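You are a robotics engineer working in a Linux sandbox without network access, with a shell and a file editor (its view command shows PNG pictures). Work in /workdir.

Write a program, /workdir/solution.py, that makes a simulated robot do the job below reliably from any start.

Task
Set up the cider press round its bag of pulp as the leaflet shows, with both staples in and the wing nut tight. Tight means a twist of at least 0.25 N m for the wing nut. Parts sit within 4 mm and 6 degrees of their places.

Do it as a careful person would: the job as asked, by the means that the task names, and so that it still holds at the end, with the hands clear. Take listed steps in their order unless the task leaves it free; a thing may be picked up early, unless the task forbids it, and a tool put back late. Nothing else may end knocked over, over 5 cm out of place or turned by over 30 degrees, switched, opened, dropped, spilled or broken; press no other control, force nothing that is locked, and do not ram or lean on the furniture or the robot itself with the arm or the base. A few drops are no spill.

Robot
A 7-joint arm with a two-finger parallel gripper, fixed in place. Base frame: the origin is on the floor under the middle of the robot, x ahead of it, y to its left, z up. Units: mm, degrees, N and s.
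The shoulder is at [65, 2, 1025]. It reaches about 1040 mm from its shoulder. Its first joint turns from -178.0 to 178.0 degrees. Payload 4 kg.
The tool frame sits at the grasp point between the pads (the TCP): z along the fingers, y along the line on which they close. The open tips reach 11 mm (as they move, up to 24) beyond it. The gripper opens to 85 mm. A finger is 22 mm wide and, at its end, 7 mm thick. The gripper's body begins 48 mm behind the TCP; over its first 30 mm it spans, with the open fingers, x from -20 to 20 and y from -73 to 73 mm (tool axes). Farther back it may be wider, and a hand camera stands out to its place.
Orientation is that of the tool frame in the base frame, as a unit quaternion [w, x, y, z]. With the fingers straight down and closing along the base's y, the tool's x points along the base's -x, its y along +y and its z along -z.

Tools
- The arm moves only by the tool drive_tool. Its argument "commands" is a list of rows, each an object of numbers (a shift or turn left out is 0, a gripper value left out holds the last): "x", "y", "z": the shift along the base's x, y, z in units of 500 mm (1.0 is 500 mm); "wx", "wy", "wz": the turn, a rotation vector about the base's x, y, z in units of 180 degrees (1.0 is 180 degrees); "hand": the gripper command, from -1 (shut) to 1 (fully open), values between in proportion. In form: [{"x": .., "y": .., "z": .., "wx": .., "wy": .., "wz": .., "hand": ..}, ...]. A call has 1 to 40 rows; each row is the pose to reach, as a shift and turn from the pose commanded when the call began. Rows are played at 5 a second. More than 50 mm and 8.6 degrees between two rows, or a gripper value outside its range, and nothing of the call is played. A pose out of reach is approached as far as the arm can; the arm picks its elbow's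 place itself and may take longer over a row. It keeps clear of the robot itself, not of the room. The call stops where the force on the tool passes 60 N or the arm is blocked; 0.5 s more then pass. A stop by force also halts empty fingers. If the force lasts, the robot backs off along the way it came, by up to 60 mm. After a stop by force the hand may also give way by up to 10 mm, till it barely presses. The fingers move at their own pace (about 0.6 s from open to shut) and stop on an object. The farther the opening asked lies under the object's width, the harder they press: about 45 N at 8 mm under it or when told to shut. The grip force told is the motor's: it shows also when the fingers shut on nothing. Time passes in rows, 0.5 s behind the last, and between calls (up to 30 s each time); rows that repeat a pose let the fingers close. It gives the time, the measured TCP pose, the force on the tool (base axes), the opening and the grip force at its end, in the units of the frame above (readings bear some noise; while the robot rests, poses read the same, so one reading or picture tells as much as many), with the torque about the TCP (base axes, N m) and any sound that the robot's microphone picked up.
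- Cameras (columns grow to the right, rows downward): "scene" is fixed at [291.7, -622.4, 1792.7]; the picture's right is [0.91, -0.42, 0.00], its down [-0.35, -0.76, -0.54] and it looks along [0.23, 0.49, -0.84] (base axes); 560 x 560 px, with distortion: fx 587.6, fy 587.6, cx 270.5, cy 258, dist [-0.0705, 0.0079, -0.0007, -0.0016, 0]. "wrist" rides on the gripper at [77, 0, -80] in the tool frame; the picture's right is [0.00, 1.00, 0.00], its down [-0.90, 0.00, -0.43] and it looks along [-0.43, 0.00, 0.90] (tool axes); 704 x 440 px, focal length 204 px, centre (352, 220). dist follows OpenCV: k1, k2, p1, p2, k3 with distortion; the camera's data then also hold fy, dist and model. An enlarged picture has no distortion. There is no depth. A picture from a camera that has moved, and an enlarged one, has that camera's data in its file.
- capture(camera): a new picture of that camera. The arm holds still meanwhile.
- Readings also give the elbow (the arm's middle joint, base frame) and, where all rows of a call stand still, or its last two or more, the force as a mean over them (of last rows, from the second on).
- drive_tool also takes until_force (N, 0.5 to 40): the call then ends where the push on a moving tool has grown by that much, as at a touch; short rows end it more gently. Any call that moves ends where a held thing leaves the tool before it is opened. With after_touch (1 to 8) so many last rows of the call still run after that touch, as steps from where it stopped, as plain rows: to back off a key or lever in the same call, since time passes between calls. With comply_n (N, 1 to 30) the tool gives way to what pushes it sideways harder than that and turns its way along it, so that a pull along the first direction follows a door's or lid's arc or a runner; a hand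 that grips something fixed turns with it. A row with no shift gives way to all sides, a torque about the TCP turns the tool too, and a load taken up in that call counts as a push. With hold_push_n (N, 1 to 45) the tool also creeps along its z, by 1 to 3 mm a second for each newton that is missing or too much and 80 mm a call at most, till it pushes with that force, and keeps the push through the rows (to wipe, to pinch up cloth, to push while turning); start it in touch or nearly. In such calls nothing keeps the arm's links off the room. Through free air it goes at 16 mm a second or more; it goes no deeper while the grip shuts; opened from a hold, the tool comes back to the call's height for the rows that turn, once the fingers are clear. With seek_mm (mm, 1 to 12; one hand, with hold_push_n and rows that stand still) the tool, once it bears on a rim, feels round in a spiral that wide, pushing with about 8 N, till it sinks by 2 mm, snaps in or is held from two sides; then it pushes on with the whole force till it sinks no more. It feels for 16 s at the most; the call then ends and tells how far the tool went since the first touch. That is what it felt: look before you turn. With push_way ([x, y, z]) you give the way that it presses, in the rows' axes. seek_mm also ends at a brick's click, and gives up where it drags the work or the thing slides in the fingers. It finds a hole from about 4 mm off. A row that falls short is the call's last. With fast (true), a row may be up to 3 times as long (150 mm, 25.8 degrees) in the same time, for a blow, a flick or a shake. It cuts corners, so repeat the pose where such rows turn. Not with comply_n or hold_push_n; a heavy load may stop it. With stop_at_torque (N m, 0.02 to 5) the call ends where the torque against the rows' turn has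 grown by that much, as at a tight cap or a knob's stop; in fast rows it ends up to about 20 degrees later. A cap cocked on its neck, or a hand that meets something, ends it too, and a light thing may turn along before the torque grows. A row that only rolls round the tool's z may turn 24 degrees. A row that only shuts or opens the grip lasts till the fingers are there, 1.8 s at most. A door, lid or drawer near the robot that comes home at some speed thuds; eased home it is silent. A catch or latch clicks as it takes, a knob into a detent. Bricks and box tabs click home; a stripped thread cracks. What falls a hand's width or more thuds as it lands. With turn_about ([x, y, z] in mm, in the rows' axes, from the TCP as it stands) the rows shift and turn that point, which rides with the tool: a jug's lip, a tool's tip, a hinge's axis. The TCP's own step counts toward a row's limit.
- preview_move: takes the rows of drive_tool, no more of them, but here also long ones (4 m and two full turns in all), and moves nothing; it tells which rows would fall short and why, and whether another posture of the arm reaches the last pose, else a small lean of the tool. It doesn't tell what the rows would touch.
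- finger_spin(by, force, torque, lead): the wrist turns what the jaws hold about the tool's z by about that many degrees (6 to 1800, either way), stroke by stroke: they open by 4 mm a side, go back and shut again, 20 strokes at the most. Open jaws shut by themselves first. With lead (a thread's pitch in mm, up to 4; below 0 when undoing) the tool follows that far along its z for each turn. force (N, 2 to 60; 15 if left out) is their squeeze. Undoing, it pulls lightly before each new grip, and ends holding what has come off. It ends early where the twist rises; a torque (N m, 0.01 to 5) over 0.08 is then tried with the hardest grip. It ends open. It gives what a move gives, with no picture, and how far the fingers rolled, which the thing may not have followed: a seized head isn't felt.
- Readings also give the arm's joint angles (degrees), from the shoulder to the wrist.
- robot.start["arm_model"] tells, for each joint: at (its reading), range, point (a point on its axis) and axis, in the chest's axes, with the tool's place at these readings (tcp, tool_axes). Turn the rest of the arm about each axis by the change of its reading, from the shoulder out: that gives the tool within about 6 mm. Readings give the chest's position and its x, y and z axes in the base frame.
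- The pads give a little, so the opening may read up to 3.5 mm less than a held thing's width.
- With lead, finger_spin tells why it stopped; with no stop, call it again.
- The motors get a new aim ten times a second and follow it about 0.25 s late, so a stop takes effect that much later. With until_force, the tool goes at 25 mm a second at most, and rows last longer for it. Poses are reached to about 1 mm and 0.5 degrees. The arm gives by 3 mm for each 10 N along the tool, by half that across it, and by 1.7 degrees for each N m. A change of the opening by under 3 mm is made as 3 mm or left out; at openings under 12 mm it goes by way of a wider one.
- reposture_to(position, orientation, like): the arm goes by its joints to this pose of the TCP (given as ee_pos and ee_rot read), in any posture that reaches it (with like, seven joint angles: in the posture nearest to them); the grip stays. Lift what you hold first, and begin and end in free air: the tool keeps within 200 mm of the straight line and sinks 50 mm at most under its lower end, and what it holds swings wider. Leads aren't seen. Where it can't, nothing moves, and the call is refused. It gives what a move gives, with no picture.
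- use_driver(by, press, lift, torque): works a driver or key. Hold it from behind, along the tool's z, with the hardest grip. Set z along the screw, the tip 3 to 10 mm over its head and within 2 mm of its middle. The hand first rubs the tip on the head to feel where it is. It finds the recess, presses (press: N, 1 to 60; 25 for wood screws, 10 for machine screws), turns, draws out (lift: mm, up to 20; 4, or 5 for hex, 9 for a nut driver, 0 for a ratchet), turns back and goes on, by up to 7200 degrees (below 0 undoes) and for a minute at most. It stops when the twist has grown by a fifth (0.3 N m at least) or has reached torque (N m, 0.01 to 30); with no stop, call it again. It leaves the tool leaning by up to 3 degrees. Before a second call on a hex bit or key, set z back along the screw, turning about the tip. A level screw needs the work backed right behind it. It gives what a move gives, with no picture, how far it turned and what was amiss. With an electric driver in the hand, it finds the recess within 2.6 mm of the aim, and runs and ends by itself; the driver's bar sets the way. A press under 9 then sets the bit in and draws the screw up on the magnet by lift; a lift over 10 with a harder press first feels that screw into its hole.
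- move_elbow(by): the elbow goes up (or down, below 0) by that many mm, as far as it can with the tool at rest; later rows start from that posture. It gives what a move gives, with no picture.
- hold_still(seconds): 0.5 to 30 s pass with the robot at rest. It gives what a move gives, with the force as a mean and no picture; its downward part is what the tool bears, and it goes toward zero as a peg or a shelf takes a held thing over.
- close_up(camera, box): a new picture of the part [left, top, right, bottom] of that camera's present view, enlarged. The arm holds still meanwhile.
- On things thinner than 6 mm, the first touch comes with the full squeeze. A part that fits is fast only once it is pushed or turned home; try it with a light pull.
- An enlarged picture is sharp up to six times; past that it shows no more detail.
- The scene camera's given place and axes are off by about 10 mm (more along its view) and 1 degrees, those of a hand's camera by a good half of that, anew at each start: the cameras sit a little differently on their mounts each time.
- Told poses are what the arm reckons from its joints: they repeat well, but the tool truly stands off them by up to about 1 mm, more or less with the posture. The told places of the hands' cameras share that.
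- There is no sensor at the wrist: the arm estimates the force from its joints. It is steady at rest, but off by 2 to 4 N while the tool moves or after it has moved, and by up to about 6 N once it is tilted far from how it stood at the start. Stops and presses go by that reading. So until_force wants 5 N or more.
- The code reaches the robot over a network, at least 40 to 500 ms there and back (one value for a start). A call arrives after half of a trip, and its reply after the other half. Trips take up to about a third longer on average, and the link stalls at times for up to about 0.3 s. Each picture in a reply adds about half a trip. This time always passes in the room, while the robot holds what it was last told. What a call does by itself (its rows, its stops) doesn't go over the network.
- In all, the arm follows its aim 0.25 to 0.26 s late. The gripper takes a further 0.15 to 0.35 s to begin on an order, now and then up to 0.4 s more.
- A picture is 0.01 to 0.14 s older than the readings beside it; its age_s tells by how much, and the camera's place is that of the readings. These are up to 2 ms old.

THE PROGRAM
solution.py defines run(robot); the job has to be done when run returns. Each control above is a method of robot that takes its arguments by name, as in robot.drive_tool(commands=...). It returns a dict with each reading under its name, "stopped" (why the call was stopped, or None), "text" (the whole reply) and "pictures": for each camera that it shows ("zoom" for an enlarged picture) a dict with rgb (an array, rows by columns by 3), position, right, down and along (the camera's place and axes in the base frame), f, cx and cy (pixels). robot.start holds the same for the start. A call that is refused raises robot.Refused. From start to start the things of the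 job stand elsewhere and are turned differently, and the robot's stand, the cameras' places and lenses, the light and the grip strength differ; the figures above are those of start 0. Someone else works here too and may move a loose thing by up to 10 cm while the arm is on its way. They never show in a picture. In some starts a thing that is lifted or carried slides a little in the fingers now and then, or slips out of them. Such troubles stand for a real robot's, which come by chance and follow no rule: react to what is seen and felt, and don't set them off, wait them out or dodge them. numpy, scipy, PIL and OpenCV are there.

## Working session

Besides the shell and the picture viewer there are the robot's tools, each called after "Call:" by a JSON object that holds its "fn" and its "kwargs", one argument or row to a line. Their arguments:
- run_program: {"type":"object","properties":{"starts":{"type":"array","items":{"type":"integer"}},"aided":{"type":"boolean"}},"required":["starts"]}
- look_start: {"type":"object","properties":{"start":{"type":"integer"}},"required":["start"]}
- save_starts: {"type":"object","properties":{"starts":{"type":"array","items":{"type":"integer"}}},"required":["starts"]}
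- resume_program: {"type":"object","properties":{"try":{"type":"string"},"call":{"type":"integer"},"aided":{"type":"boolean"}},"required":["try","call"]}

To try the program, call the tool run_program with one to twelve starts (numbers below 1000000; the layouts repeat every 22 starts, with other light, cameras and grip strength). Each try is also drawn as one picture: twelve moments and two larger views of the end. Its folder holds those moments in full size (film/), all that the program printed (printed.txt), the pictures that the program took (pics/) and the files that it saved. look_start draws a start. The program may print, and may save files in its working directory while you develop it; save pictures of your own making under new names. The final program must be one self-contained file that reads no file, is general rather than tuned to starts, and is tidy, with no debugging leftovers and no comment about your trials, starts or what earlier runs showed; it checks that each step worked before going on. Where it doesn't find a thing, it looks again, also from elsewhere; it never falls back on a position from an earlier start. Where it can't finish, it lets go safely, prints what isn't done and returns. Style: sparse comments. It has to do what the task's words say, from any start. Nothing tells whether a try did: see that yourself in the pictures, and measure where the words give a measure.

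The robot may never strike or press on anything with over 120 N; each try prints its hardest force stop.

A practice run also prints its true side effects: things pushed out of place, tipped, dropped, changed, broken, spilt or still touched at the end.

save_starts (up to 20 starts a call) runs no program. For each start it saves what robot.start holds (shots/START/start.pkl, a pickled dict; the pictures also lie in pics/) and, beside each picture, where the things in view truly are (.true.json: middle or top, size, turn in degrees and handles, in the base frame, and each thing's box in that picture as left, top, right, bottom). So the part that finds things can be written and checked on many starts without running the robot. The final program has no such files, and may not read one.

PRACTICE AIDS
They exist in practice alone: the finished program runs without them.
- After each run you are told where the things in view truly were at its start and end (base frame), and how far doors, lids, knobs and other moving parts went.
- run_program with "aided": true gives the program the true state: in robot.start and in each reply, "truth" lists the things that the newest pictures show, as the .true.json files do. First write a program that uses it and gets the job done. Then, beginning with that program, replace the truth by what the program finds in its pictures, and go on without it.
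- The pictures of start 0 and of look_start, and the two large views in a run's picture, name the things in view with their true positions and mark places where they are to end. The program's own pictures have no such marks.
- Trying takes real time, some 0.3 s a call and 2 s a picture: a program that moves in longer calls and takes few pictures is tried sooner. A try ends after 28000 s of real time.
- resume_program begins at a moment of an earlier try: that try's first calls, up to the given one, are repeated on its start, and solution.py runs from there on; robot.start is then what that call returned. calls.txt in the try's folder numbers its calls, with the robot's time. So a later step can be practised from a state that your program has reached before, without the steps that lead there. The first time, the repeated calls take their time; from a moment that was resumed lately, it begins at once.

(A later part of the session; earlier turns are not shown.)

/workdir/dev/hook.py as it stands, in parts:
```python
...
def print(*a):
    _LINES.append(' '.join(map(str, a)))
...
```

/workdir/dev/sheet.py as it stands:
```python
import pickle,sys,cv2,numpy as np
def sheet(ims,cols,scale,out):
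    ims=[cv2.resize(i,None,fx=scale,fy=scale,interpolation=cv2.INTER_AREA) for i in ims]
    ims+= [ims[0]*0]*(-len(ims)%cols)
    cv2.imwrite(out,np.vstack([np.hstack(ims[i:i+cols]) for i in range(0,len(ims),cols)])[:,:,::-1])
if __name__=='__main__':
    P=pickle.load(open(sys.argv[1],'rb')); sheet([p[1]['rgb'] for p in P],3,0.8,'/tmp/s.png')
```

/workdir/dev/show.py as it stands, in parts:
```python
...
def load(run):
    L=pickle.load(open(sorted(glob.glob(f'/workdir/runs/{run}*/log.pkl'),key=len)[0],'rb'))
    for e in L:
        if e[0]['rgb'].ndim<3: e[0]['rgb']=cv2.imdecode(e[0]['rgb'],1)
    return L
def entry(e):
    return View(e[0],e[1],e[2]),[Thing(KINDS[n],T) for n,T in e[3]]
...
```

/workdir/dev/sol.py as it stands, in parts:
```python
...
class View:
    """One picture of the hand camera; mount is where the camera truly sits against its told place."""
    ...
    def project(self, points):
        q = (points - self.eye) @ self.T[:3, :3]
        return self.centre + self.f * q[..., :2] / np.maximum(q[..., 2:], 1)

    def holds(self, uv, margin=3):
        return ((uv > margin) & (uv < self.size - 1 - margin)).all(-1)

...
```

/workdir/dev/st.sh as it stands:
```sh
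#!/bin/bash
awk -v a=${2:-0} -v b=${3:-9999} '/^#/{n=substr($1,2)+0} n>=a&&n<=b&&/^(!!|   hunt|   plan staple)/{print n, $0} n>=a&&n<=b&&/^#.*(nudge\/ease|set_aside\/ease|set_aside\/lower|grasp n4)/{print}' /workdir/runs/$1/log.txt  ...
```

```bash
cd /workdir; sed -n 1,42p src/b_parts.py; sed -n 172,200p src/b_parts.py; grep -n "tipped=" src/b_parts.py; sed -n 150,212p src/c_see.py; sed -n 352,442p src/c_see.py
```

```text
# ---------------------------------------------------------------- the parts, the press and the hand

TABLE = 740.0
TRAY_FLOOR, BASKET_TOP, BAG_TOP, SPINDLE_TOP = 32.0, 134.0, 122.0, 220.0


def spread(points, count):
    chosen, gaps = [0], np.full(len(points), np.inf)
    while len(chosen) < count:
        gaps = np.minimum(gaps, norm(points - points[chosen[-1]], axis=1))
        chosen.append(int(gaps.argmax()))
    return points[chosen]


class Kind:
    """A sort of thing: its shape, the colours of its solids, its own turn of symmetry, its grips
    (point, closing direction, width, cost) and its places in the frame of the press. It arrives so far
    aside from the spindle, then nearer, and is lined up at the entry height over its place. Tipped lists the
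    other ways it can lie, the easiest to right first; let go with a lean under righting, it falls upright.
    Alike lists the poses, in its own frame, in which it looks nearly the same."""

    def __init__(self, name, shape, colours, period=360, grips=(), places=(), entry=15, aside=(0, 0), tipped=(),
                 righting=0, alike=(np.eye(4),)):
        self.name, self.shape, self.period, self.places = name, shape, period, places
        self.entry, self.aside, self.righting, self.alike = entry, aside, righting, alike
        self.rests = [self.grounded(frame(rotation(turn), 0) @ pose(*-shape.middle), 0) for turn in ([0, 0, 0], *tipped)]
        self.grips = [(np.array(at, float), unit(axis), width, cost) for at, axis, width, cost in grips]
        self.spots = {}
        for colour, solids, count in colours:
            skins = [(surface_points([s], 6.0), s.mean((0, 1))) for s in solids]
            self.spots[colour] = spread(np.vstack([p + 3.5 * unit(middle - p) for p, middle in skins]), count)

    def bottom(self, T):
        return apply(T, self.shape.corners)[:, 2].min()

    def grounded(self, T, height):
        return shifted(T, (height - self.bottom(T)) * UP)


def level(angle):
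    return np.append(arc(1, angle)[0], 0)
    return Shape(round_about(finger, 0, 180) + palm + (behind if wrist else []))


class Thing:
    def __init__(self, kind, T, holder=None):
        self.kind, self.T, self.holder, self.place = kind, T, holder, None

    def bounds(self, margin):
        low, high = self.kind.shape.corners.min(0) - margin, self.kind.shape.corners.max(0) + margin
        return apply(self.T, list(itertools.product(*zip(low, high))))

    @property
    def middle(self):
        return apply(self.T, self.kind.shape.middle)

    @property
    def lie(self):
        """Which of its kind's rests the thing is nearest to; 0 is upright."""
        return int(np.argmax(self.rest_axes()[..., 2].max(1)))

    def rest_axes(self):
        """For each rest, and its twin by symmetry, the direction in the room that would point up."""
        twin = [-1, -1, 1] if self.kind.period == 180 else 1
        return np.array([[rest[2, :3], rest[2, :3] * twin] for rest in self.kind.rests]) @ self.T[:3, :3].T

    def laid_flat(self, height):
        """The nearest pose in which the thing rests on a level top."""
        up = max(self.rest_axes()[self.lie], key=lambda axis: axis[2])
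        return self.kind.grounded(turned(self.T, angle_between(up, UP) * unit(np.cross(up, UP)), self.middle), height)
23:    def __init__(self, name, shape, colours, period=360, grips=(), places=(), entry=15, aside=(0, 0), tipped=(),
73:                tipped=[(0, 90, 0), (0, -90, 0), (180, 0, 0)], righting=20, alike=alike)
84:                [pose(x, 0, BASKET_TOP, 90) for x in (-90, 90)], entry=38, tipped=[(90, 0, 0)], righting=60)
93:                tipped=[(0, -90, 0), (0, -150, 0)], righting=65)
102:                tipped=[(0, 90, 0), (180, 0, 0), (90, 0, 0)], righting=10)
109:                [pose(0, y, BAG_TOP + 36) for y in (24, -24)], aside=(22, 0), tipped=[(0, 90, 0)], righting=30)
116:                [pose(z=BAG_TOP + 60)], entry=50, tipped=[(180, 0, 0)], righting=70)
125:                [pose(z=BAG_TOP + 82)], entry=28, tipped=[(89, 11, -11), (89, -11, 11)], righting=30)
            blur = max(0.7, max(spans[:3]) / 12 * np.median(abs(m.scale)))
            proof = gaussian_filter1d(np.sqrt(ramp(m.peaks, 0.03, 0.3)), blur, axis=1)
            offsets = (m.jacobian(thing.middle, axes) * m.scale[:, None])[some] @ grid.T + proof.shape[1] / 2
            score = score + blur * proof[some[:, None], np.clip(offsets.astype(int), 0, proof.shape[1] - 1)].sum(0)
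    thing.T = nudged(thing.T, grid[score.argmax()], thing.middle, axes)


def fit(thing, views, others=(), freedom=ON_TABLE, axes=np.eye(3)):
    """Moves the thing until its edges lie on those in the views; returns the share that does."""
    spans, sigma = np.array(freedom, float)
    if not thing.kind.period:
        spans[3:] *= abs(thing.T[:3, 2] @ axes) < 0.9
    views = [v for v in views if v.shows(thing)]
    if spans.any():
        sweep(thing, views, others, spans, axes)
    stiffness, total = 1 / np.square(sigma), np.zeros(6)
    for reach in (2.5, 2, 1.5, 1):
        H, g = np.diag(stiffness), -stiffness * total
        for view in views:
            m = Match(thing.kind.shape, thing.T, view, reach, others)
            J = m.jacobian(thing.middle, axes)
            H, g = H + J.T @ (J * m.weight[:, None]), g + J.T @ (m.weight * m.miss)
        step = np.linalg.solve(H, g)
        thing.T, total = nudged(thing.T, step, thing.middle, axes), total + step
    return agreement(thing, views, others)


def drift(things, view, others):
    """How far these things, taken as one, appear shifted from where they are known to be."""
    shift = np.zeros(3)
    for reach in (2, 1.5, 1):
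        H, g = np.eye(3), -shift
        for thing in things:
            m = Match(thing.kind.shape, shifted(thing.T, shift), view, reach, [t for t in others if t is not thing])
            H, g = H + m.way.T @ (m.way * m.weight[:, None]), g + m.way.T @ (m.weight * m.miss)
        shift = shift + np.linalg.solve(H, g)
    return shift


def agreement(thing, views, others=()):
    met = np.concatenate([[]] + [Match(thing.kind.shape, thing.T, v, 1.0, others).met for v in views])
    return met.sum() / (len(met) + 10)


def colour_share(thing, views, others=()):
    colour, spots = next(iter(thing.kind.spots.items()))
    points, seen = apply(thing.T, spots), []
    for view in views:
        uv = view.project(points)
        uv = uv[view.holds(uv) & ~view.blocked(points, others)].round().astype(int)
        seen += list(view.colours[colour][uv[:, 1], uv[:, 0]])
    return sum(seen) / (len(seen) + 1)


def confirm(thing, views, others, freedom=ON_TABLE):
    """Scores a thing near its known pose by edges and colour, and refines that pose if it is there."""
    seen = Thing(thing.kind, thing.T)
    score = fit(seen, views, others, freedom) * np.sqrt(colour_share(seen, views, others))
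    if score > FOUND:
        thing.T = seen.T
    return score



class Hunt:
    """Finds a part that fell near a point of the table, however it lies and on whatever is there,
    by the edges that nothing known accounts for."""
    CELL, REACH, PAD, WAYS = 3.0, 42, 45, 8

    def __init__(self, views, centre, known):
        self.views, self.centre, self.known = views, centre, known
        self.proofs = [self.strange_edges(view) for view in views]
        size = 2 * (self.REACH + self.PAD) + 1
        points = np.vstack([apply(t.T, t.kind.shape.skin) for t in known]) - centre
        cells = np.clip((points[:, :2] / self.CELL).round().astype(int) + size // 2, 0, size - 1)
        heights = np.zeros((size, size), np.float32)
        np.maximum.at(heights, tuple(cells.T), points[:, 2])
        self.heights = cv2.erode(cv2.dilate(heights, np.ones((2, 2))), np.ones((3, 3)))

    def way_of(self, match):
        return np.round(match.slant / np.pi * self.WAYS).astype(int) % self.WAYS

    def strange_edges(self, view):
        """For each direction, a picture of how well an unexplained edge runs that way; one under the other."""
        scale = view.f / norm(self.centre - view.eye)
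        dx, dy = (cv2.Sobel(view.tone, -1, *order) / 4 for order in ((1, 0), (0, 1)))
        free = np.array([view.open_area([t for t in self.known if t.kind is LEAFLET])] * self.WAYS)
        for thing in self.known:
            m = Match(thing.kind.shape, thing.T, view, 1, [t for t in self.known if t is not thing])
            for uv, way in zip(view.project(m.points).round().astype(int).tolist(), self.way_of(m) if m.count else ()):
                for near in (way - 1, way, way + 1):
                    cv2.circle(free[near % self.WAYS], uv, round(2 * scale + 0.5), 0, -1)
        layers = []
        for angle, mask in zip(np.arange(self.WAYS) * np.pi / self.WAYS, free):
            c, s = np.float32([np.cos(angle), np.sin(angle)])
            proof = mask * ramp(norm(c * dx + s * dy, axis=2) - 1.5 * norm(c * dy - s * dx, axis=2), 0.02, 0.12)
            proof = cv2.GaussianBlur(cv2.dilate(proof, np.ones([round(2.5 * scale) | 1] * 2)), (0, 0), scale)
            layers.append(proof - 0.7 * cv2.GaussianBlur(proof, (0, 0), 10 * scale))
        return np.vstack(layers)

    def guess(self, kind, T):
        """The best spot for a part turned like this, on what lies below or under the tray: its score and pose."""
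        under = apply(T, kind.shape.skin)
        under = spread(under[under[:, 2] < 30], 40)
        n = 2 * self.REACH + 1
        cells = (under[:, :2] / self.CELL).round().astype(int) + self.PAD
        z = np.max([self.heights[i:i + n, j:j + n] - up for (i, j), up in zip(cells, under[:, 2])], axis=0, initial=0)
        spots = np.c_[self.CELL * (np.indices((n, n)).reshape(2, -1).T - self.REACH), z.ravel()]
        beneath = spots[(spots[:, 2] > 0) & (spots[:, 2] < 48)] * [1, 1, 0]
        spots = np.vstack([spots, beneath] if kind is STAPLE else [spots]) + self.centre
        score = np.zeros(len(spots))
        for view, proof in zip(self.views, self.proofs):
            m = Match(kind.shape, shifted(T, self.centre), view, 1)
            if m.count:
                some = np.linspace(0, m.count - 1, 70).astype(int)
                a, b = (np.float32(p @ view.T[:3, :3]) for p in (spots - view.eye, m.points[some] - self.centre))
                zoom = np.float32(view.f) / np.maximum(a[:, None, 2] + b[:, 2], 1)
                u, v = (np.clip((a[:, None, k] + b[:, k]) * zoom + np.float32(view.centre[k]), 0, int(view.size[k]) - 1)
                        for k in (0, 1))
                score += cv2.remap(proof, u, v + np.float32(self.way_of(m)[some] * view.size[1]), cv2.INTER_NEAREST).mean(1)
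        return score.max(), shifted(T, spots[score.argmax()])

    def settle(self, thing):
        for spans in ((5, 5, 0, 0, 0, 6), (0, 0, 14, 20, 20, 0), (3, 3, 0, 0, 0, 3)):
            score = fit(thing, self.views, self.known, (spans, ASKEW[1]))
        gap = min(gap_between(thing.kind.shape.skin, thing.T, self.known), thing.kind.bottom(thing.T) - self.centre[2])
        return score * np.sqrt(colour_share(thing, self.views, self.known)) * ramp(abs(gap), 9, 4)

    def candidates(self, kind, tilts):
        """Scores and fits of the part, from guesses for each way it can lie, at each of these tilts."""
        found = []
        for k, rest in enumerate(kind.rests):
            guesses, kept = [], []
            for tilt in tilts:
                leant = kind.grounded(turned(rest, tilt, np.zeros(3)), 0)
                span = 360 if any(tilt) or k and kind.period else max(kind.period, 1)
                yaws = np.arange(0, span, min(10, 300 / kind.shape.radius))
                guesses += [self.guess(kind, pose(yaw=yaw) @ leant) for yaw in yaws]
            for _, T in sorted(guesses, key=lambda g: -g[0]):
                if len(kept) < 4 + len(tilts) and all(norm(rotvec(T @ inv(o))) > 12 or norm((T - o)[:3, 3]) > 20
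                                                      for o in kept):
                    kept.append(T)
            found += [(self.settle(thing), thing) for thing in (Thing(kind, T) for T in kept)]
        return found


def gap_between(points, T, things, limit=30.0):
    """The least distance from points given in the frame T to these things, up to the limit."""
    points = apply(T, points)
    low, high = points.min(0), points.max(0)
    for thing in things:
        if norm(np.clip(thing.middle, low, high) - thing.middle) < thing.kind.shape.radius + limit:
            limit = thing.kind.shape.least_distance(apply(inv(thing.T), points), limit)
    return limit
```

```bash
cd /workdir; ls runs/036_start145 runs/036_start145/pics | head -20; ls runs/036_start145/pics | wc -l; cat dev/hook.py | head -120; cat dev/show.py
```

```text
runs/036_start145:
calls.txt
film
film.png
log.pkl
log.txt
pics
printed.txt
solution.py

runs/036_start145/pics:
000_scene.json
000_scene.png
000_wrist.json
000_wrist.png
003_wrist.json
003_wrist.png
005_zoom.json
005_zoom.png
006_zoom.json
286
import pickle as _pk, time as _tm, traceback as _tb, sys as _sys
_LINES = []; _print0 = print
def print(*a):
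    _LINES.append(' '.join(map(str, a)))
np.set_printoptions(suppress=True, precision=1, linewidth=200)
_LOG = []; _JOB = []; _TRUTH = []
_KN = {'basket half': HALF, 'locking staple': STAPLE, 'half lid': LID, 'notched block': NOTCHED, 'plain block': PLAIN, 'pressure plate': PLATE, 'wing nut': NUT}
def _who():
    return '/'.join(f.name for f in _tb.extract_stack()[:-2] if f.name in Job.__dict__ and f.name not in ('look', '_w'))[-40:]
def _state():
    j = _JOB[0]
    return [(t.kind.name, t.T.copy()) for t in j.others() if t is not None]
class _Robot:
    def __init__(s, r): s._r = r; s.start = r.start; s.Refused = r.Refused; s.n = 0
    def __getattr__(s, name):
        def call(**kw):
            if _LOG and _LOG[-1][3] is None: _LOG[-1][3] = _state(); _LOG[-1][2] = _JOB[0].mount
            rep = getattr(s._r, name)(**kw); s.n += 1
            if rep.get('pictures'):
                pic = dict(list(rep['pictures'].values())[0])
                _LOG.append([pic, _JOB[0].arm.gap, None, None, f'{s.n} {_who()}', rep.get('truth')])
                print(f'#{s.n} pic{len(_LOG) - 1} {_who()}')
            else:
                extra = {k: v for k, v in kw.items() if k not in ('commands', 'position', 'orientation', 'like')}
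                lines = [l for l in rep['text'].split('\n') if not any(l.startswith(k) for k in ('time', 'ee_', 'contact_f', 'torque', 'finger_gap', 'gripper_f', 'joint a', 'elbow', 'chest', 'truth', 'joints allow', 'stopped in'))]
                print(f"#{s.n} t{rep['time']:.0f} {_who()} n{len(kw.get('commands', []))} {extra or ''} p{np.array(rep['ee_pos'])} F{np.array(rep['contact_force'])} M{rep['torque']} gap {rep['finger_gap']} gf {rep['gripper_force']} q{np.array(rep['joint angles']).round().astype(int)} {(rep['stopped'] or '')[:110]} {' '.join(lines)[:300]}")
            return rep
        return call
_fit0 = fit
def fit(thing, views, others=(), freedom=ON_TABLE, axes=np.eye(3)):
    T0 = thing.T; m0 = thing.middle; q = _fit0(thing, views, others, freedom, axes)
    if _sys._getframe(1).f_code.co_name not in ('best', 'face_press', 'find_pads', 'settle'):
        print(f'   fit {thing.kind.name} {q:.2f} moved {(thing.middle - m0) @ axes} {rotvec(thing.T @ inv(T0)) @ axes} at {thing.middle} yaw {yaw_of(thing.T):.1f} tilt {angle_between(thing.T[:3, 2], UP):.1f}')
    return q
_drift0 = drift
def drift(*a):
    d = _drift0(*a); print('   drift', d); return d
_plan0 = plan
def plan(arm, thing, *a):
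    t = _tm.process_time(); r = _plan0(arm, thing, *a)
    print(f'   plan {thing.kind.name} {thing.middle} cost {r[0]:.2f}', r[1] and (r[1].T[:3, 3], r[1].opening, arm.polar(thing.T @ r[1].T), arm.polar(r[2] @ r[1].T)), f'{_tm.process_time() - t:.1f}s'); return r
_best0 = Search.best
def _best(s, kind, *a, **k):
    r = _best0(s, kind, *a, **k); print(f'   search {kind.name} {r[0]:.2f}', r[1] and (r[1].middle, round(yaw_of(r[1].T), 1))); return r
Search.best = _best
_hb0 = Hunt.candidates
def _tru(kind):
    return [(t['centre'], t['yaw'], t.get('tilt')) for t in (_LOG[-1][5] or []) if _KN.get(t['name']) is kind]
def _hb(s, kind, *a):
    t = _tm.process_time(); r = _hb0(s, kind, *a)
    print(f'   hunt {kind.name}', '; '.join(f'{q:.2f} {x.middle.round()} lie {x.lie}' for q, x in sorted(r, key=lambda f: -f[0])[:3]), f'{_tm.process_time() - t:.0f}s', 'TRUE', _tru(kind)); return r
Hunt.candidates = _hb
_init0 = Job.__init__
def _init(s, robot):
    _JOB[:] = [s]; _init0(s, robot)
Job.__init__ = _init
_tinit = Trouble.__init__
def _ti(s, *a):
    print('!! TROUBLE', *a); _tinit(s, *a)
Trouble.__init__ = _ti
_run0 = run
def run(robot):
    _LOG.clear(); _LINES.clear(); t = _tm.process_time()
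    try:
        _run0(_Robot(robot))
    except Exception:
        print('!! CRASH', _tb.format_exc()[-700:])
    finally:
        if _LOG and _LOG[-1][3] is None: _LOG[-1][3] = _state(); _LOG[-1][2] = _JOB[0].mount
        for e in _LOG: e[0]['rgb'] = cv2.imencode('.jpg', e[0]['rgb'], [1, 97])[1]
        _pk.dump(_LOG, open('log.pkl', 'wb'))
        j = _JOB[0]
        print('mount', j.mount[:3, 3], rotvec(j.mount), 'press', j.press and (j.press.T[:3, 3], yaw_of(j.press.T)), 'cpu', round(_tm.process_time() - t))
        open('log.txt', 'w').write('\n'.join(_LINES) + '\n')
        n = 0; out = []
        for l in _LINES:
            if l.startswith('#'): n = l.split()[0]
            if l.startswith(('!!', 'Stopped')) and 'held thing left' not in l and 'INJECT' not in l: out.append(f"{n} {l.replace('!! TROUBLE the ', '')[:(48, 700)['CRASH' in l]]}")
        _print0("; ".join([o for o in out if "CRASH" in o] if "_drill" in globals() else out[:6] + out[6:][-2:]), f'[{len(out)} troubles]')
from sol import *
from sheet import sheet
import pickle,sys,glob
KINDS={k.name:k for k in (PRESS,HOLDER,LEAFLET,HALF,STAPLE,LID,NOTCHED,PLAIN,PLATE,NUT)}
def load(run):
    L=pickle.load(open(sorted(glob.glob(f'/workdir/runs/{run}*/log.pkl'),key=len)[0],'rb'))
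    for e in L:
        if e[0]['rgb'].ndim<3: e[0]['rgb']=cv2.imdecode(e[0]['rgb'],1)
    return L
def entry(e):
    return View(e[0],e[1],e[2]),[Thing(KINDS[n],T) for n,T in e[3]]
if __name__=='__main__':
    L=load(sys.argv[1]); ims=[]; raw='raw' in sys.argv; ks=[int(a) for a in sys.argv[2:] if a!='raw']
    for k in ks:
        v,things=entry(L[k]); im=v.rgb.copy()
        for t in [] if raw else things:
            m=Match(t.kind.shape,t.T,v,1.0,[o for o in things if o is not t])
            for uv,met in zip(v.project(m.points),m.met): cv2.circle(im,tuple(int(round(a)) for a in uv),1,(0,255,0) if met else (255,0,255),-1)
        cv2.putText(im,f'{k}: {L[k][4]}',(5,20),0,.6,(255,255,0),2); ims.append(im)
    sheet(ims,*((3,.7) if len(ks)>4 else (2,.9) if len(ks)>1 else (1,1.3)),'/tmp/s.png')
```

```bash
cd /workdir/dev; grep -n "pic" ../runs/036_start145/log.txt | awk -F'#' '{split($2,a," "); if (a[1]>=165 && a[1]<=185) print}' ; echo; grep -n "pic" ../runs/036_start11/log.txt | awk -F'#' '{split($2,a," "); if (a[1]>=575 && a[1]<=592) print}'; echo; ./st.sh 036_start14 60 900 | cut -c1-150 | grep -v "hunt staple 0.[0-4]" | tail -20;  ./st.sh 036_start8 60 900 | cut -c1-150 | grep -v "hunt staple 0.[0-3]" | tail; ./st.sh 036_start21 60 900 | cut -c1-150 | grep -v "hunt staple 0.[0-3]" | tail -22;  ./st.sh 036_start5 60 900 | cut -c1-150 | tail
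```

```text
244:#165 pic71 d_lost/hunt/examine/look_round/look_down
247:#167 pic72 ance/find_lost/hunt/look_round/look_down
249:#169 pic73 ance/find_lost/hunt/look_round/look_down
251:#171 pic74 ance/find_lost/hunt/look_round/look_down
260:#174 pic75 d_lost/hunt/examine/look_round/look_down
262:#176 pic76 d_lost/hunt/examine/look_round/look_down
264:#178 pic77 d_lost/hunt/examine/look_round/look_down
268:#181 pic78 d_lost/hunt/examine/look_round/look_down
270:#183 pic79 d_lost/hunt/examine/look_round/look_down
272:#185 pic80 d_lost/hunt/examine/look_round/look_down

881:#575 pic240 d_lost/hunt/examine/look_round/look_down
884:#577 pic241 ance/find_lost/hunt/look_round/look_down
886:#579 pic242 ance/find_lost/hunt/look_round/look_down
888:#581 pic243 ance/find_lost/hunt/look_round/look_down
896:#584 pic244 d_lost/hunt/examine/look_round/look_down
901:#589 pic245 d_lost/hunt/examine/look_round/look_down
903:#591 pic246 d_lost/hunt/examine/look_round/look_down

60 plan staple [408 224.5 771.3] cost 1.36 (([0 , 0 , 29.3]), 26, ([32.8, 414.1, 804.4, 0 , -0.1, -77.8]), ([57.1, 442.2, 902.7, 0.1, -0.1, 77.9])) 0.
#66 t161 take/grasp n4 p[152.8 478.9 805.9] gap 8.1
69 !! INJECT staple at [-91 52 214]
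69 ! staple left the fingers
96 ! arm was stopped on its way (stopped in row 21: the arm was blocked (arm near the robot's body); the commanded pose is now the measured one)
103 hunt staple 0.51 [378 502 888] lie 0; 0.38 [143 455 766] lie 0; 0.33 [379 517 874] lie 1 3s TRUE []
266 !! TROUBLE a move was refused (it found no way there; nothing moved)
266 !! TROUBLE a move was refused (it found no way there; nothing moved)
274 ! arm fell short of its goal
455 !! TROUBLE a move was refused (it found no way there; nothing moved)
455 !! TROUBLE a move was refused (it found no way there; nothing moved)
463 ! arm fell short of its goal
473 hunt staple 0.53 [382 516 880] lie 0; 0.32 [381 371 885] lie 0; 0.30 [381 364 865] lie 1 3s TRUE []
537 hunt staple 0.55 [241 557 771] lie 0; 0.55 [241 558 772] lie 0; 0.51 [240 550 770] lie 0 10s TRUE []
564 plan staple [153.4 478.4 771.7] cost 1.29 (([-0 , 0 , 29.3]), 26, ([78.9, 487.3, 804.9, -0 , -0.1, 56 ]), ([57.1, 442.2, 902.7, -0 , -0.1, 77.9]))
564 ! staple is out of reach
69 ! staple left the fingers
111 hunt staple 0.42 [580 244 763] lie 0; 0.34 [615 93 870] lie 0; 0.33 [626 79 867] lie 0 3s TRUE []
176 hunt staple 0.56 [484 346 766] lie 0; 0.28 [446 168 763] lie 0; 0.22 [457 174 770] lie 0 3s TRUE []
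176 hunt staple 0.41 [482 374 768] lie 0; 0.40 [483 359 765] lie 0; 0.39 [483 364 765] lie 0 10s TRUE []
241 hunt staple 0.41 [447 179 763] lie 0; 0.37 [450 175 767] lie 0; 0.29 [444 180 772] lie 0 3s TRUE []
270 hunt staple 0.61 [861 189 745] lie 1; 0.53 [864 228 751] lie 1; 0.26 [732 216 776] lie 0 2s TRUE []
290 plan staple [447.5 -129.6 771.3] cost 1.23 (([-0 , 0 , 29.3]), 26, ([-18.5, 408.4, 804.4, 0 , -0.1, -71.5]), ([7 , 418.7, 902.1, -0.2, -0 , 83.1])
#296 t709 take/grasp n4 p[447.4 -130 804.2] gap 8.2
306 plan staple [734 -39 742.9] cost 13.79 (([0 , 21.8, 25.5]), 50, ([-4.7, 650.7, 764.6, 22.8, -32.9, 34.7]), ([-17.5, 427.9, 800.6, -15.2, 47.6, 17.
306 ! staple is out of reach
82 ! arm was stopped on its way (stopped in row 21: the arm was blocked (arm near the robot's body); the commanded pose is now the measured one)
90 hunt staple 0.58 [416 180 757] lie 1; 0.43 [418 180 781] lie 0; 0.42 [432 178 747] lie 1 3s TRUE []
159 hunt staple 0.40 [629 93 904] lie 0; 0.40 [460 -79 795] lie 0; 0.34 [482 112 875] lie 1 3s TRUE []
194 hunt staple 0.54 [525 426 762] lie 0; 0.26 [523 208 744] lie 1; 0.19 [593 448 763] lie 0 2s TRUE []
213 hunt staple 0.40 [512 197 796] lie 0; 0.39 [519 197 813] lie 0; 0.38 [370 192 767] lie 0 8s TRUE []
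278 hunt staple 0.62 [416 180 756] lie 1; 0.28 [401 170 769] lie 1; 0.26 [297 155 765] lie 0 8s TRUE []
284 plan staple [446.7 -79.5 772.2] cost 1.73 (([0 , 0 , 29.3]), 26, ([-11.6, 394.8, 805.3, 0 , -0.1, -78.4]), ([13.6, 426.4, 903.4, 0.1, -0.1, 76.4])
#291 t758 take/grasp n4 p[447.3 -79.4 806.1] gap 7.9
302 plan staple [416 180.2 755.9] cost 14.81 (([0 , 17 , -27.8]), 46, ([26.7, 391.2, 784.2, -1 , 16 , 6 ]), ([-10.6, 545.8, 769.5, -12.9, -2.4, -79.4]
#308 t804 take/grasp n4 p[408.6 174.7 784.6] gap 27.7
311 !! INJECT staple at [-113 43 217]
311 ! staple left the fingers
384 hunt staple 0.40 [590 427 763] lie 0; 0.33 [524 437 761] lie 0; 0.21 [515 402 753] lie 1 2s TRUE []
384 hunt staple 0.42 [506 303 776] lie 0; 0.41 [505 313 767] lie 0; 0.36 [591 450 783] lie 0 8s TRUE []
473 hunt staple 0.46 [461 109 830] lie 0; 0.35 [460 73 876] lie 1; 0.31 [501 100 905] lie 0 9s TRUE []
558 hunt staple 0.55 [807 212 745] lie 1; 0.54 [813 238 747] lie 1; 0.45 [787 185 768] lie 0 2s TRUE []
558 hunt staple 0.51 [798 188 751] lie 1; 0.48 [779 185 771] lie 0; 0.48 [779 185 771] lie 0 8s TRUE []
592 hunt staple 0.42 [857 511 768] lie 0; 0.41 [849 387 750] lie 1; 0.38 [851 396 750] lie 1 2s TRUE []
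592 hunt staple 0.53 [850 394 747] lie 1; 0.51 [845 386 752] lie 1; 0.48 [859 516 764] lie 0 7s TRUE []
622 hunt staple 0.41 [521 466 763] lie 0; 0.39 [592 442 762] lie 0; 0.34 [436 488 770] lie 0 2s TRUE []
640 plan staple [533.4 -160.6 744.2] cost 23.98 (([-2.3, 23.7, 27.1]), 50, ([-16.1, 478.8, 767.9, -39.5, -28.1, -47.5]), ([-10.7, 417.3, 803 , -16.4, 
640 ! staple is out of reach
62 plan staple [448.1 -280.9 771.8] cost 1.04 (([-0 , 0 , 29.3]), 26, ([-35.9, 479.2, 805 , 0.1, -0.1, -54.4]), ([-13.6, 428.2, 902.8, 0 , -0.1, -76.5
#68 t172 take/grasp n4 p[447.1 -281 805.7] gap 8
71 !! INJECT staple at [-89 -44 212]
71 ! staple left the fingers
79 hunt staple 0.51 [482 -63 782] lie 0; 0.39 [605 -147 875] lie 0; 0.35 [530 -185 781] lie 0 3s TRUE []
79 hunt staple 0.58 [478 -54 769] lie 0; 0.58 [478 -54 769] lie 0; 0.57 [477 -57 767] lie 0 9s TRUE []
111 hunt staple 0.52 [483 -65 770] lie 0; 0.38 [644 -89 887] lie 0; 0.34 [484 -88 876] lie 1 3s TRUE []
111 hunt staple 0.54 [482 -67 769] lie 0; 0.50 [483 -63 770] lie 0; 0.39 [621 -68 889] lie 0 9s TRUE []
136 plan staple [447.8 -281.8 771.8] cost 1.04 (([0 , 0 , 29.3]), 26, ([-36 , 479.4, 804.9, 0.1, -0.1, -54.1]), ([-13.6, 428.2, 902.8, 0 , -0.1, -76.5
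136 ! staple is out of reach
```

```bash
cd /workdir/dev; cat > multi.py <<'EOF'
from show import *
def crop(run,k,p=None,half=110):
    L=load(run); v,things=entry(L[k]); im=v.rgb
    if p is not None:
        uv=v.project(np.array([p],float))[0]; r=int(half*v.f/norm(np.array(p)-v.eye)/2)
        im=cv2.getRectSubPix(im,(2*r,2*r),tuple(map(float,uv)))
    return cv2.resize(im,(400,400),interpolation=cv2.INTER_CUBIC)
def near(run,p,n=3):
    L=load(run); out=[]
    for k,e in enumerate(L):
        if 'examine' in e[4] or 'hunt' in e[4]:
            v=View(e[0],e[1],e[2]); uv=v.project(np.array([p],float))
            if v.holds(uv,30)[0]: out.append((v.f/norm(np.array(p)-v.eye),k))
    return [k for _,k in sorted(out,reverse=True)[:n]]
if __name__=='__main__':
    cases=eval(sys.argv[1]); ims=[]
    for run,p in cases:
        ks=near(run,p); print(run,ks)
        ims+=[crop(run,k,p,130) for k in ks]+[np.zeros((400,400,3),np.uint8)]*(3-len(ks))
    sheet(ims,3,.8,'/tmp/s.png')
EOF
python3 multi.py "[('036_start145',(516,-293,756)),('036_start11',(433,101,756)),('036_start14',(60,622,766)),('036_start5',(477,-72,788))]"
```

```text
036_start145 [113, 112, 111]
036_start11 [70, 68, 69]
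036_start14 [174, 172, 173]
036_start5 [31, 46, 45]
```

View /tmp/s.png

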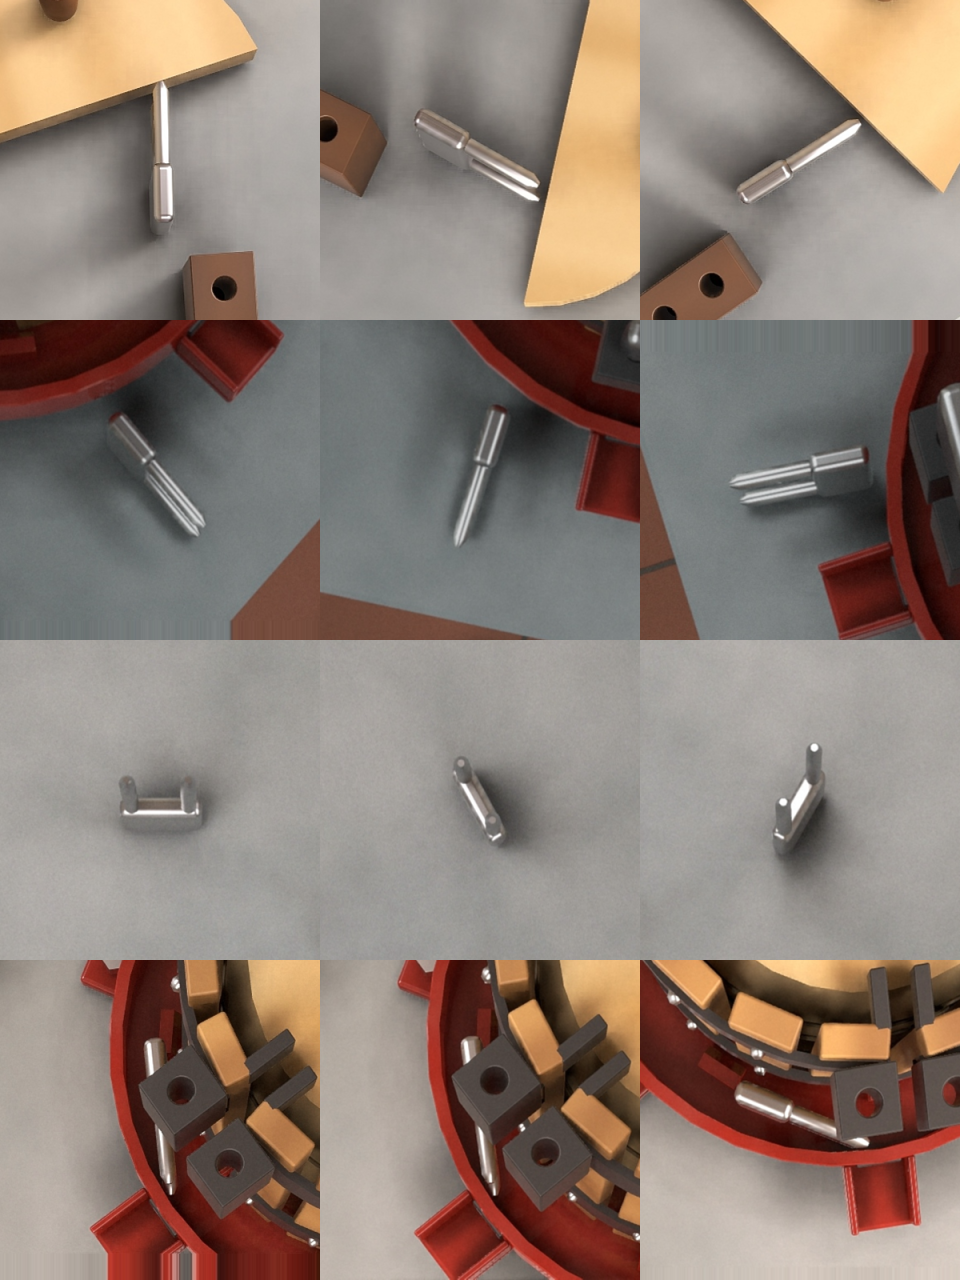

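```bash
cd /workdir; cat dev/st.py; cat dev/t_stap.py; sed -n 600,835p src/e_job.py
```

```text
from show import *
np.set_printoptions(suppress=True,precision=1,linewidth=160)
class R: pass
def state(run,k):
    L=load(run); s=int(sorted(glob.glob(f'/workdir/runs/{run}*'),key=len)[0].split('start')[1])%22
    r=R(); r.start=pickle.load(open(f'../shots/{s}/start.pkl','rb')); j=Job(r)
    v,th=entry(L[k]); j.press=th[0]; j.mount=L[k][2]
    j.fixtures=[t for t in th if t.kind in (HOLDER,LEAFLET)]; j.parts=[t for t in th[1:] if t not in j.fixtures]
    for t in j.parts:
        if j.on_press(t): t.place=j.place_of(t)
        for h in j.fixtures:
            if t.kind is STAPLE and h.kind is HOLDER and norm((h.T@STOWED-t.T)[:3,3])<3: t.holder=h
    j.trodden=[t.middle[:2] for t in entry(L[16])[1]+th if t.kind is not LEAFLET]
    return j,L
import sys,time
from st import *
class Stop(Exception): pass
def setup():
    j,L=state('032_start122',int(os.environ.get('K',27)))
    for t in [t for t in j.parts if t.place is None]: j.parts.remove(t)
    def travel(*a,**k): raise Stop
    j.travel=travel
    return j
import os
def settle(T,j,way,others):
    """slide along way until touching"""
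    for _ in range(200):
        if gap_between(STAPLE.shape.skin,shifted(T,0.5*way),others)<0.1: break
        T=shifted(T,0.5*way)
    return T
def poses(j):
    P=j.press.T; others=j.others()
    for az in (25,65,100,150,205,280,325):
        F=P@pose(yaw=az); out=F[:3,0]
        for name,R in (('lean12',rotation([0,-12,0])@rotation([0,0,90])),('lean35',rotation([0,-35,0])@rotation([0,0,90])),
                       ('headdown',rotation([0,-15,0])@rotation([0,0,90])@rotation([180,0,0]))):
            T=STAPLE.grounded(F@frame(R,[190,0,0]),j.table)
            yield name,az,settle(T,j,-out,others)
        for r in (95,115):
            for yaw in (0,90):
                T=F@pose(r,0,0,yaw)@STAPLE.rests[1]
                if gap_between(STAPLE.shape.skin,T,others)>0: yield f'flat{r}',az,T
        for name,R in (('gut_stand',rotation([0,-14,0])@rotation([0,0,90])),('gut_edge',rotation([0,25,0])@rotation([90,0,0])@rotation([0,0,90])),
                       ('gut_out',rotation([0,35,0])@rotation([0,0,90]))):
            best=None
            for r in np.arange(86,108,1.):
                T=F@frame(R,[0,0,0])@pose(*-STAPLE.shape.middle); T=shifted(T,r*out+85*UP)
                if gap_between(STAPLE.shape.skin,T,others)<0: continue
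                T=settle(T,j,-UP,others)
                if best is None or T[2,3]<best[2,3]: best=T
            if best is not None: yield name,az,best
if __name__=='__main__':
    if os.environ.get('NEW'): STAPLE.grips+=[(np.array([0,y,z],float),np.array([1.,0,0]),32,7) for y,z in eval(os.environ['NEW'])]
    j=setup(); print([(t.kind.name,t.place) for t in j.parts if t.place is not None],len(j.empty_holders()))
    res=collections.defaultdict(list); t0=time.time()
    for name,az,T in poses(j):
        if len(sys.argv)>1 and not any(name.startswith(a) for a in sys.argv[1:]): continue
        s=Thing(STAPLE,T); j.parts.append(s)
        grip,goal,thing,final=j.choose(STAPLE)
        if grip is None:
            try: j.nudge(s); r='?'
            except Stop: r='N'
            except DeadEnd: r='-'
        else: r=f"g{grip.family[2]}{'F' if final else ''}"
        j.parts.remove(s); res[name].append(f'{az}:{r}'); os.environ.get('V') and print(name,az,r,s.lie,s.middle,round(time.time()-t0),flush=True)
    for k,v in res.items(): print(k,' '.join(v))
    print(round(time.time()-t0),'s')
            self.lose(thing)
            raise
        grip.T = inv(thing.T) @ arm.T
        self.held, self.origin = thing, thing.T
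        if self.on_spindle(thing):
            return
        seated = thing.holder or self.on_press(thing) and thing.lie == 0
        shift = np.zeros(3) if seated else way_out(thing, self.others(thing))
        T, thing.holder = shifted(arm.T, shift), None
        if shift.any():
            self.ease(shifted(arm.T, 3 * UP), shifted(T, 3 * UP), force=15)
        self.go(arm.pulled_in(shifted(T, 50 * UP)), step=15)

    def inspect_hold(self, points=()):
        """Measures how the thing sits in the fingers; returns the view."""
        thing = self.held
        view = self.look([*thing.bounds(15), *points])
        thing.T = view.tool @ inv(self.grip.T)
        if fit_held(thing, view) < 0.4:
            raise Trouble(f'the {thing.kind.name} is not seen in the fingers')
        self.grip.T = inv(thing.T) @ view.tool
        return view

    def seat(self, kind, goal):
        """The goal, moved onto the two holes or notches that take this kind of part."""
        if kind is STAPLE:
            points = np.array([apply(half.T, [11, y, 102]) for half in self.placed(HALF) for y in (-90.1, 90.1)])
        elif kind is PLAIN:
            points = np.array([apply(block.T, [x, 0, 20]) for block in self.placed(NOTCHED) for x in (-24, 24)])
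        else:
            return goal
        one, two = points[np.argsort(norm(points - goal[:3, 3], axis=1))[:2]]
        askew = wrap(np.degrees(np.arctan2(*(one - two)[1::-1])) - yaw_of(goal), 180)
        return pose(*(one + two)[:2] / 2, goal[2, 3], yaw_of(goal) + askew * (0.5 if kind is STAPLE else 0.8))

    def bring(self, goal):
        """Lines the held part up over its place; returns the shift by which the press is seen from there."""
        arm, kind = self.arm, self.held.kind
        far, near = np.outer(kind.aside, unit((apply(goal, kind.shape.middle) - self.press.T[:3, 3]) * [1, 1, 0]))
        self.carry(shifted(goal @ self.grip.T, far + kind.entry * UP))
        self.inspect_hold()
        if room_to_let_go(arm, goal @ self.grip.T, self.grip.width - 3, self.others(self.held), self.table) < -3:
            raise Trouble(f'the {kind.name} sits badly in the fingers')
        entry = shifted(self.seat(kind, goal) @ self.grip.T, near + kind.entry * UP)
        way_in = [shifted(entry, part * (far - near)) for part in (1, 0.5, 0)]
        rise = max(arm.T[2, 3], entry[2, 3], *(self.clear_height(T, 2) for T in way_in)) - entry[2, 3]
        if self.ease(shifted(way_in[0], rise * UP), shifted(entry, rise * UP), entry, step=8):
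            raise Trouble(f'the {kind.name} met something on its way down')
        view = self.inspect_hold(apply(goal, drum(70, 0, 0, n=8)[0]))
        shift = self.drift(view)
        for block in self.placed(NOTCHED) if kind is PLAIN else ():
            score, seen = self.refit(block, [view], shift)
            block.T = seen.T if score > 0.55 else block.T
        return shift

    def lower(self, goal):
        """Lets the held part down to this pose, feeling for the way in where it catches."""
        arm, kind, T = self.arm, self.held.kind, goal @ self.grip.T
        slack = 14 if kind is STAPLE else 3
        self.ease(shifted(T, kind.entry * UP), shifted(T, -min(slack + 2, 10) * UP), force=7, step=2.5)
        if arm.T[2, 3] > T[2, 3] + slack and kind in (STAPLE, PLATE):
            arm.play([arm.T] * 3, hold_push_n=12, seek_mm=5, push_way=[0, 0, -1])
            self.check_hold()
        if arm.T[2, 3] > T[2, 3] + slack:
            raise Trouble(f'the {kind.name} did not go down into its place')

    def hook_in(self, seat, goal):
        """Dips the plain block's outer edge into both notches, draws them into line, levels it and centres it."""
        arm, out = self.arm, unit((goal[:3, 3] - self.press.T[:3, 3]) * [1, 1, 0])
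        S, T = seat @ self.grip.T, goal @ self.grip.T
        leant = turned(S, 12 * np.cross(UP, out), seat[:3, 3] + 12 * out)
        stops = [(leant, -1.5, PLAIN.entry), (leant, -1.5, 2.5), *[(leant, 2, 2.5)] * 2, *[(S, 2, 2.5)] * 2,
                 *[(T, 2, 1.5)] * 2, *[(T, -1, 1.5)] * 3, (T, 0, 1.5), (T, 0, -5)]
        for _ in range(2):
            self.ease(*(shifted(at, aside * out + high * UP) for at, aside, high in stops), force=7, step=2)
            if arm.T[2, 3] < T[2, 3] + 3 and norm(rotvec(arm.T @ inv(T))) < 3:
                return
            self.go(shifted(arm.T, 10 * UP))
        raise Trouble('the plain block did not go down into its notches')

    def set_in_place(self, goal):
        thing, kind = self.held, self.held.kind
        if kind is NUT:
            return self.fit_nut(goal)
        shift = self.bring(goal)
        seat = self.seat(kind, goal)
        if kind is PLAIN:
            self.hook_in(shifted(seat, shift), shifted(seat := goal, shift))
        else:
            self.lower(shifted(seat, shift))
        self.release()
        thing.T = seat
        self.check_press([self.look(apply(self.press.T, drum(105, 120, 180).reshape(-1, 3)))], thing)
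        if thing.place is None:
            raise Trouble(f'the {kind.name} is not in its place')

    def set_aside(self, rest):
        arm, thing, kind = self.arm, self.held, self.held.kind
        holder = next((t for t in self.empty_holders() if norm((t.T @ STOWED - rest)[:3, 3]) < 5), None)
        self.carry(shifted(rest @ self.grip.T, 50 * UP))
        arm.raise_elbow()
        if holder:
            self.inspect_hold()
            self.ease(shifted(rest @ self.grip.T, kind.entry * UP))
            before = holder.T
            confirm(holder, [self.inspect_hold(holder.bounds(10))], self.others(holder))
            self.lower(rest := holder.T @ inv(before) @ rest)
        else:
            try:
                self.inspect_hold()
            except Trouble:
                thing.T = arm.T @ inv(self.grip.T)
            T = rest @ self.grip.T
            self.ease(shifted(T, 25 * UP), shifted(T, -8 * UP), force=7, step=4)
        standing = angle_between(rest[:3, 2], UP) < 1
        self.release(UP if standing else -arm.T[:3, 2])
        thing.T, thing.holder = rest, holder
        if standing:
            self.faults.clear()
        else:
            self.faults[self.grip.family] += 1
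            self.lose(thing)

    def release(self, way=UP):
        arm, self.held = self.arm, None
        arm.fingers(max(self.grip.width + 7, 15))
        self.go(shifted(arm.T, 25 * way), step=8)
        self.go(arm.pulled_in(shifted(arm.T, 60 * way)))

    # ---- the wing nut

    def fit_nut(self, goal):
        nut = self.held
        if not self.on_spindle(nut):
            seated = shifted(goal, self.bring(goal)) @ self.grip.T
            self.ease(shifted(seated, NUT.entry * UP), seated, force=6, step=2)
        self.screw_down(goal[2, 3])
        nut.place = 0
        self.release()

    def screw_down(self, seat):
        """Runs the nut down the spindle in half turns till it is tight, at about the height of its seat."""
        arm, nut = self.arm, self.held
        top, swept, idle = arm.T[2, 3], 0, [arm.torque[2]]
        for _ in range(60):
            twist = arm.twist
            by = max(twist + 90, 30)
            stopped = arm.move(turned(arm.T, -by / 2 * UP), turned(arm.T, -by * UP), hold_push_n=6, stop_at_torque=0.3)
            self.check_hold()
            swept, tight = swept + twist - arm.twist, np.median(idle) + TIGHT
            if not stopped:
                idle.append(arm.torque[2])
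            elif nut.T[2, 3] < seat + 6:
                if self.tighten(tight):
                    return
            elif arm.torque[2] > tight:
                break
            if swept > 360 * (4 + top - arm.T[2, 3]):
                break
            if arm.twist < -20:
                self.regrip_nut()
        raise Trouble('the wing nut does not run down the spindle')

    def regrip_nut(self):
        arm, T = self.arm, self.arm.T
        above = shifted(T, 42 * UP)
        arm.fingers(50)
        arm.go(above, turned(above, 90 * UP), turned(above, 180 * UP))
        self.ease(turned(T, 180 * UP))
        arm.fingers(0)
        self.check_hold()

    def tighten(self, torque):
        """Turns on by small steps, letting the fingers come up against the wings; tells whether this torque holds."""
        arm = self.arm
        while abs(arm.joints[6]) < 165 and arm.twist > -170:
            if arm.play([turned(arm.T, -angle * UP) for angle in (1, 2, 3, 4, 4)]):
                break
            if arm.torque[2] > torque and arm.resting_torque()[2] > torque:
                return True
        return False

    # ---- the whole job

    def back_off(self):
        """Leaves whatever went wrong the way the hand came."""
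        arm = self.arm
        if self.held and self.on_spindle(self.held):
            self.lose(self.held)
            return self.release()
        if not self.held and self.grip:
            arm.fingers(max(arm.gap, self.grip.opening))
        if arm.T[2, 3] < self.aloft(arm.T)[2, 3] - 10:
            if self.held:
                self.ease(arm.pulled_in(shifted(arm.T, 60 * UP)), force=20, step=12)
            else:
                arm.move(arm.pulled_in(shifted(arm.T, -70 * arm.T[:3, 2])), step=12)

    def put_down(self):
        """Sets the held part on a free spot or, failing that, back where it was taken from."""
        if thing := self.held:
            rests = [(cost + crowding(room_to_let_go(self.arm, rest @ self.grip.T, self.grip.width, self.others(thing),
                                                     self.table), 7), rest)
                     for lie in {0, Thing(thing.kind, self.origin).lie} for rest, cost, _ in self.rests(thing, lie)
                     if leaning(thing.kind, rest, self.grip, 0, self.table)]
            self.set_aside(min([(1e3, self.origin), *rests], key=lambda r: r[0])[1])

    def advance(self, kind, failures):
        """Makes one move toward having a part of this kind in its place."""
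        goal, self.goal = self.goal, None
        if self.held and goal is not None:
            return self.set_in_place(goal)
        self.put_down()
        if not self.lost and not self.loose(kind):
            self.lost = self.vanished.pop(kind, None)
        if self.lost:
            return self.find_lost()
        if not self.loose(kind):
            self.find_holders() if kind is STAPLE else self.survey((9, -9, 0)[failures % 3])
        grip, goal, thing, final = self.choose(kind)
        if grip is None:
            return self.nudge(thing)
        self.goal = goal if final else None
        self.take(thing, grip)
        self.set_in_place(goal) if final else self.set_aside(goal)

    def work(self):
        """Fits part after part, trying afresh after every trouble."""
        left, failures, moves = len(STEPS), 0, 0
        while self.to_do():
            if len(self.to_do()) < left:
                left, failures, moves, self.repairs = len(self.to_do()), 0, 0, 0
                self.faults.clear()
            if (moves := moves + 1) > 40:
                raise DeadEnd('it takes too many moves')
            try:
```

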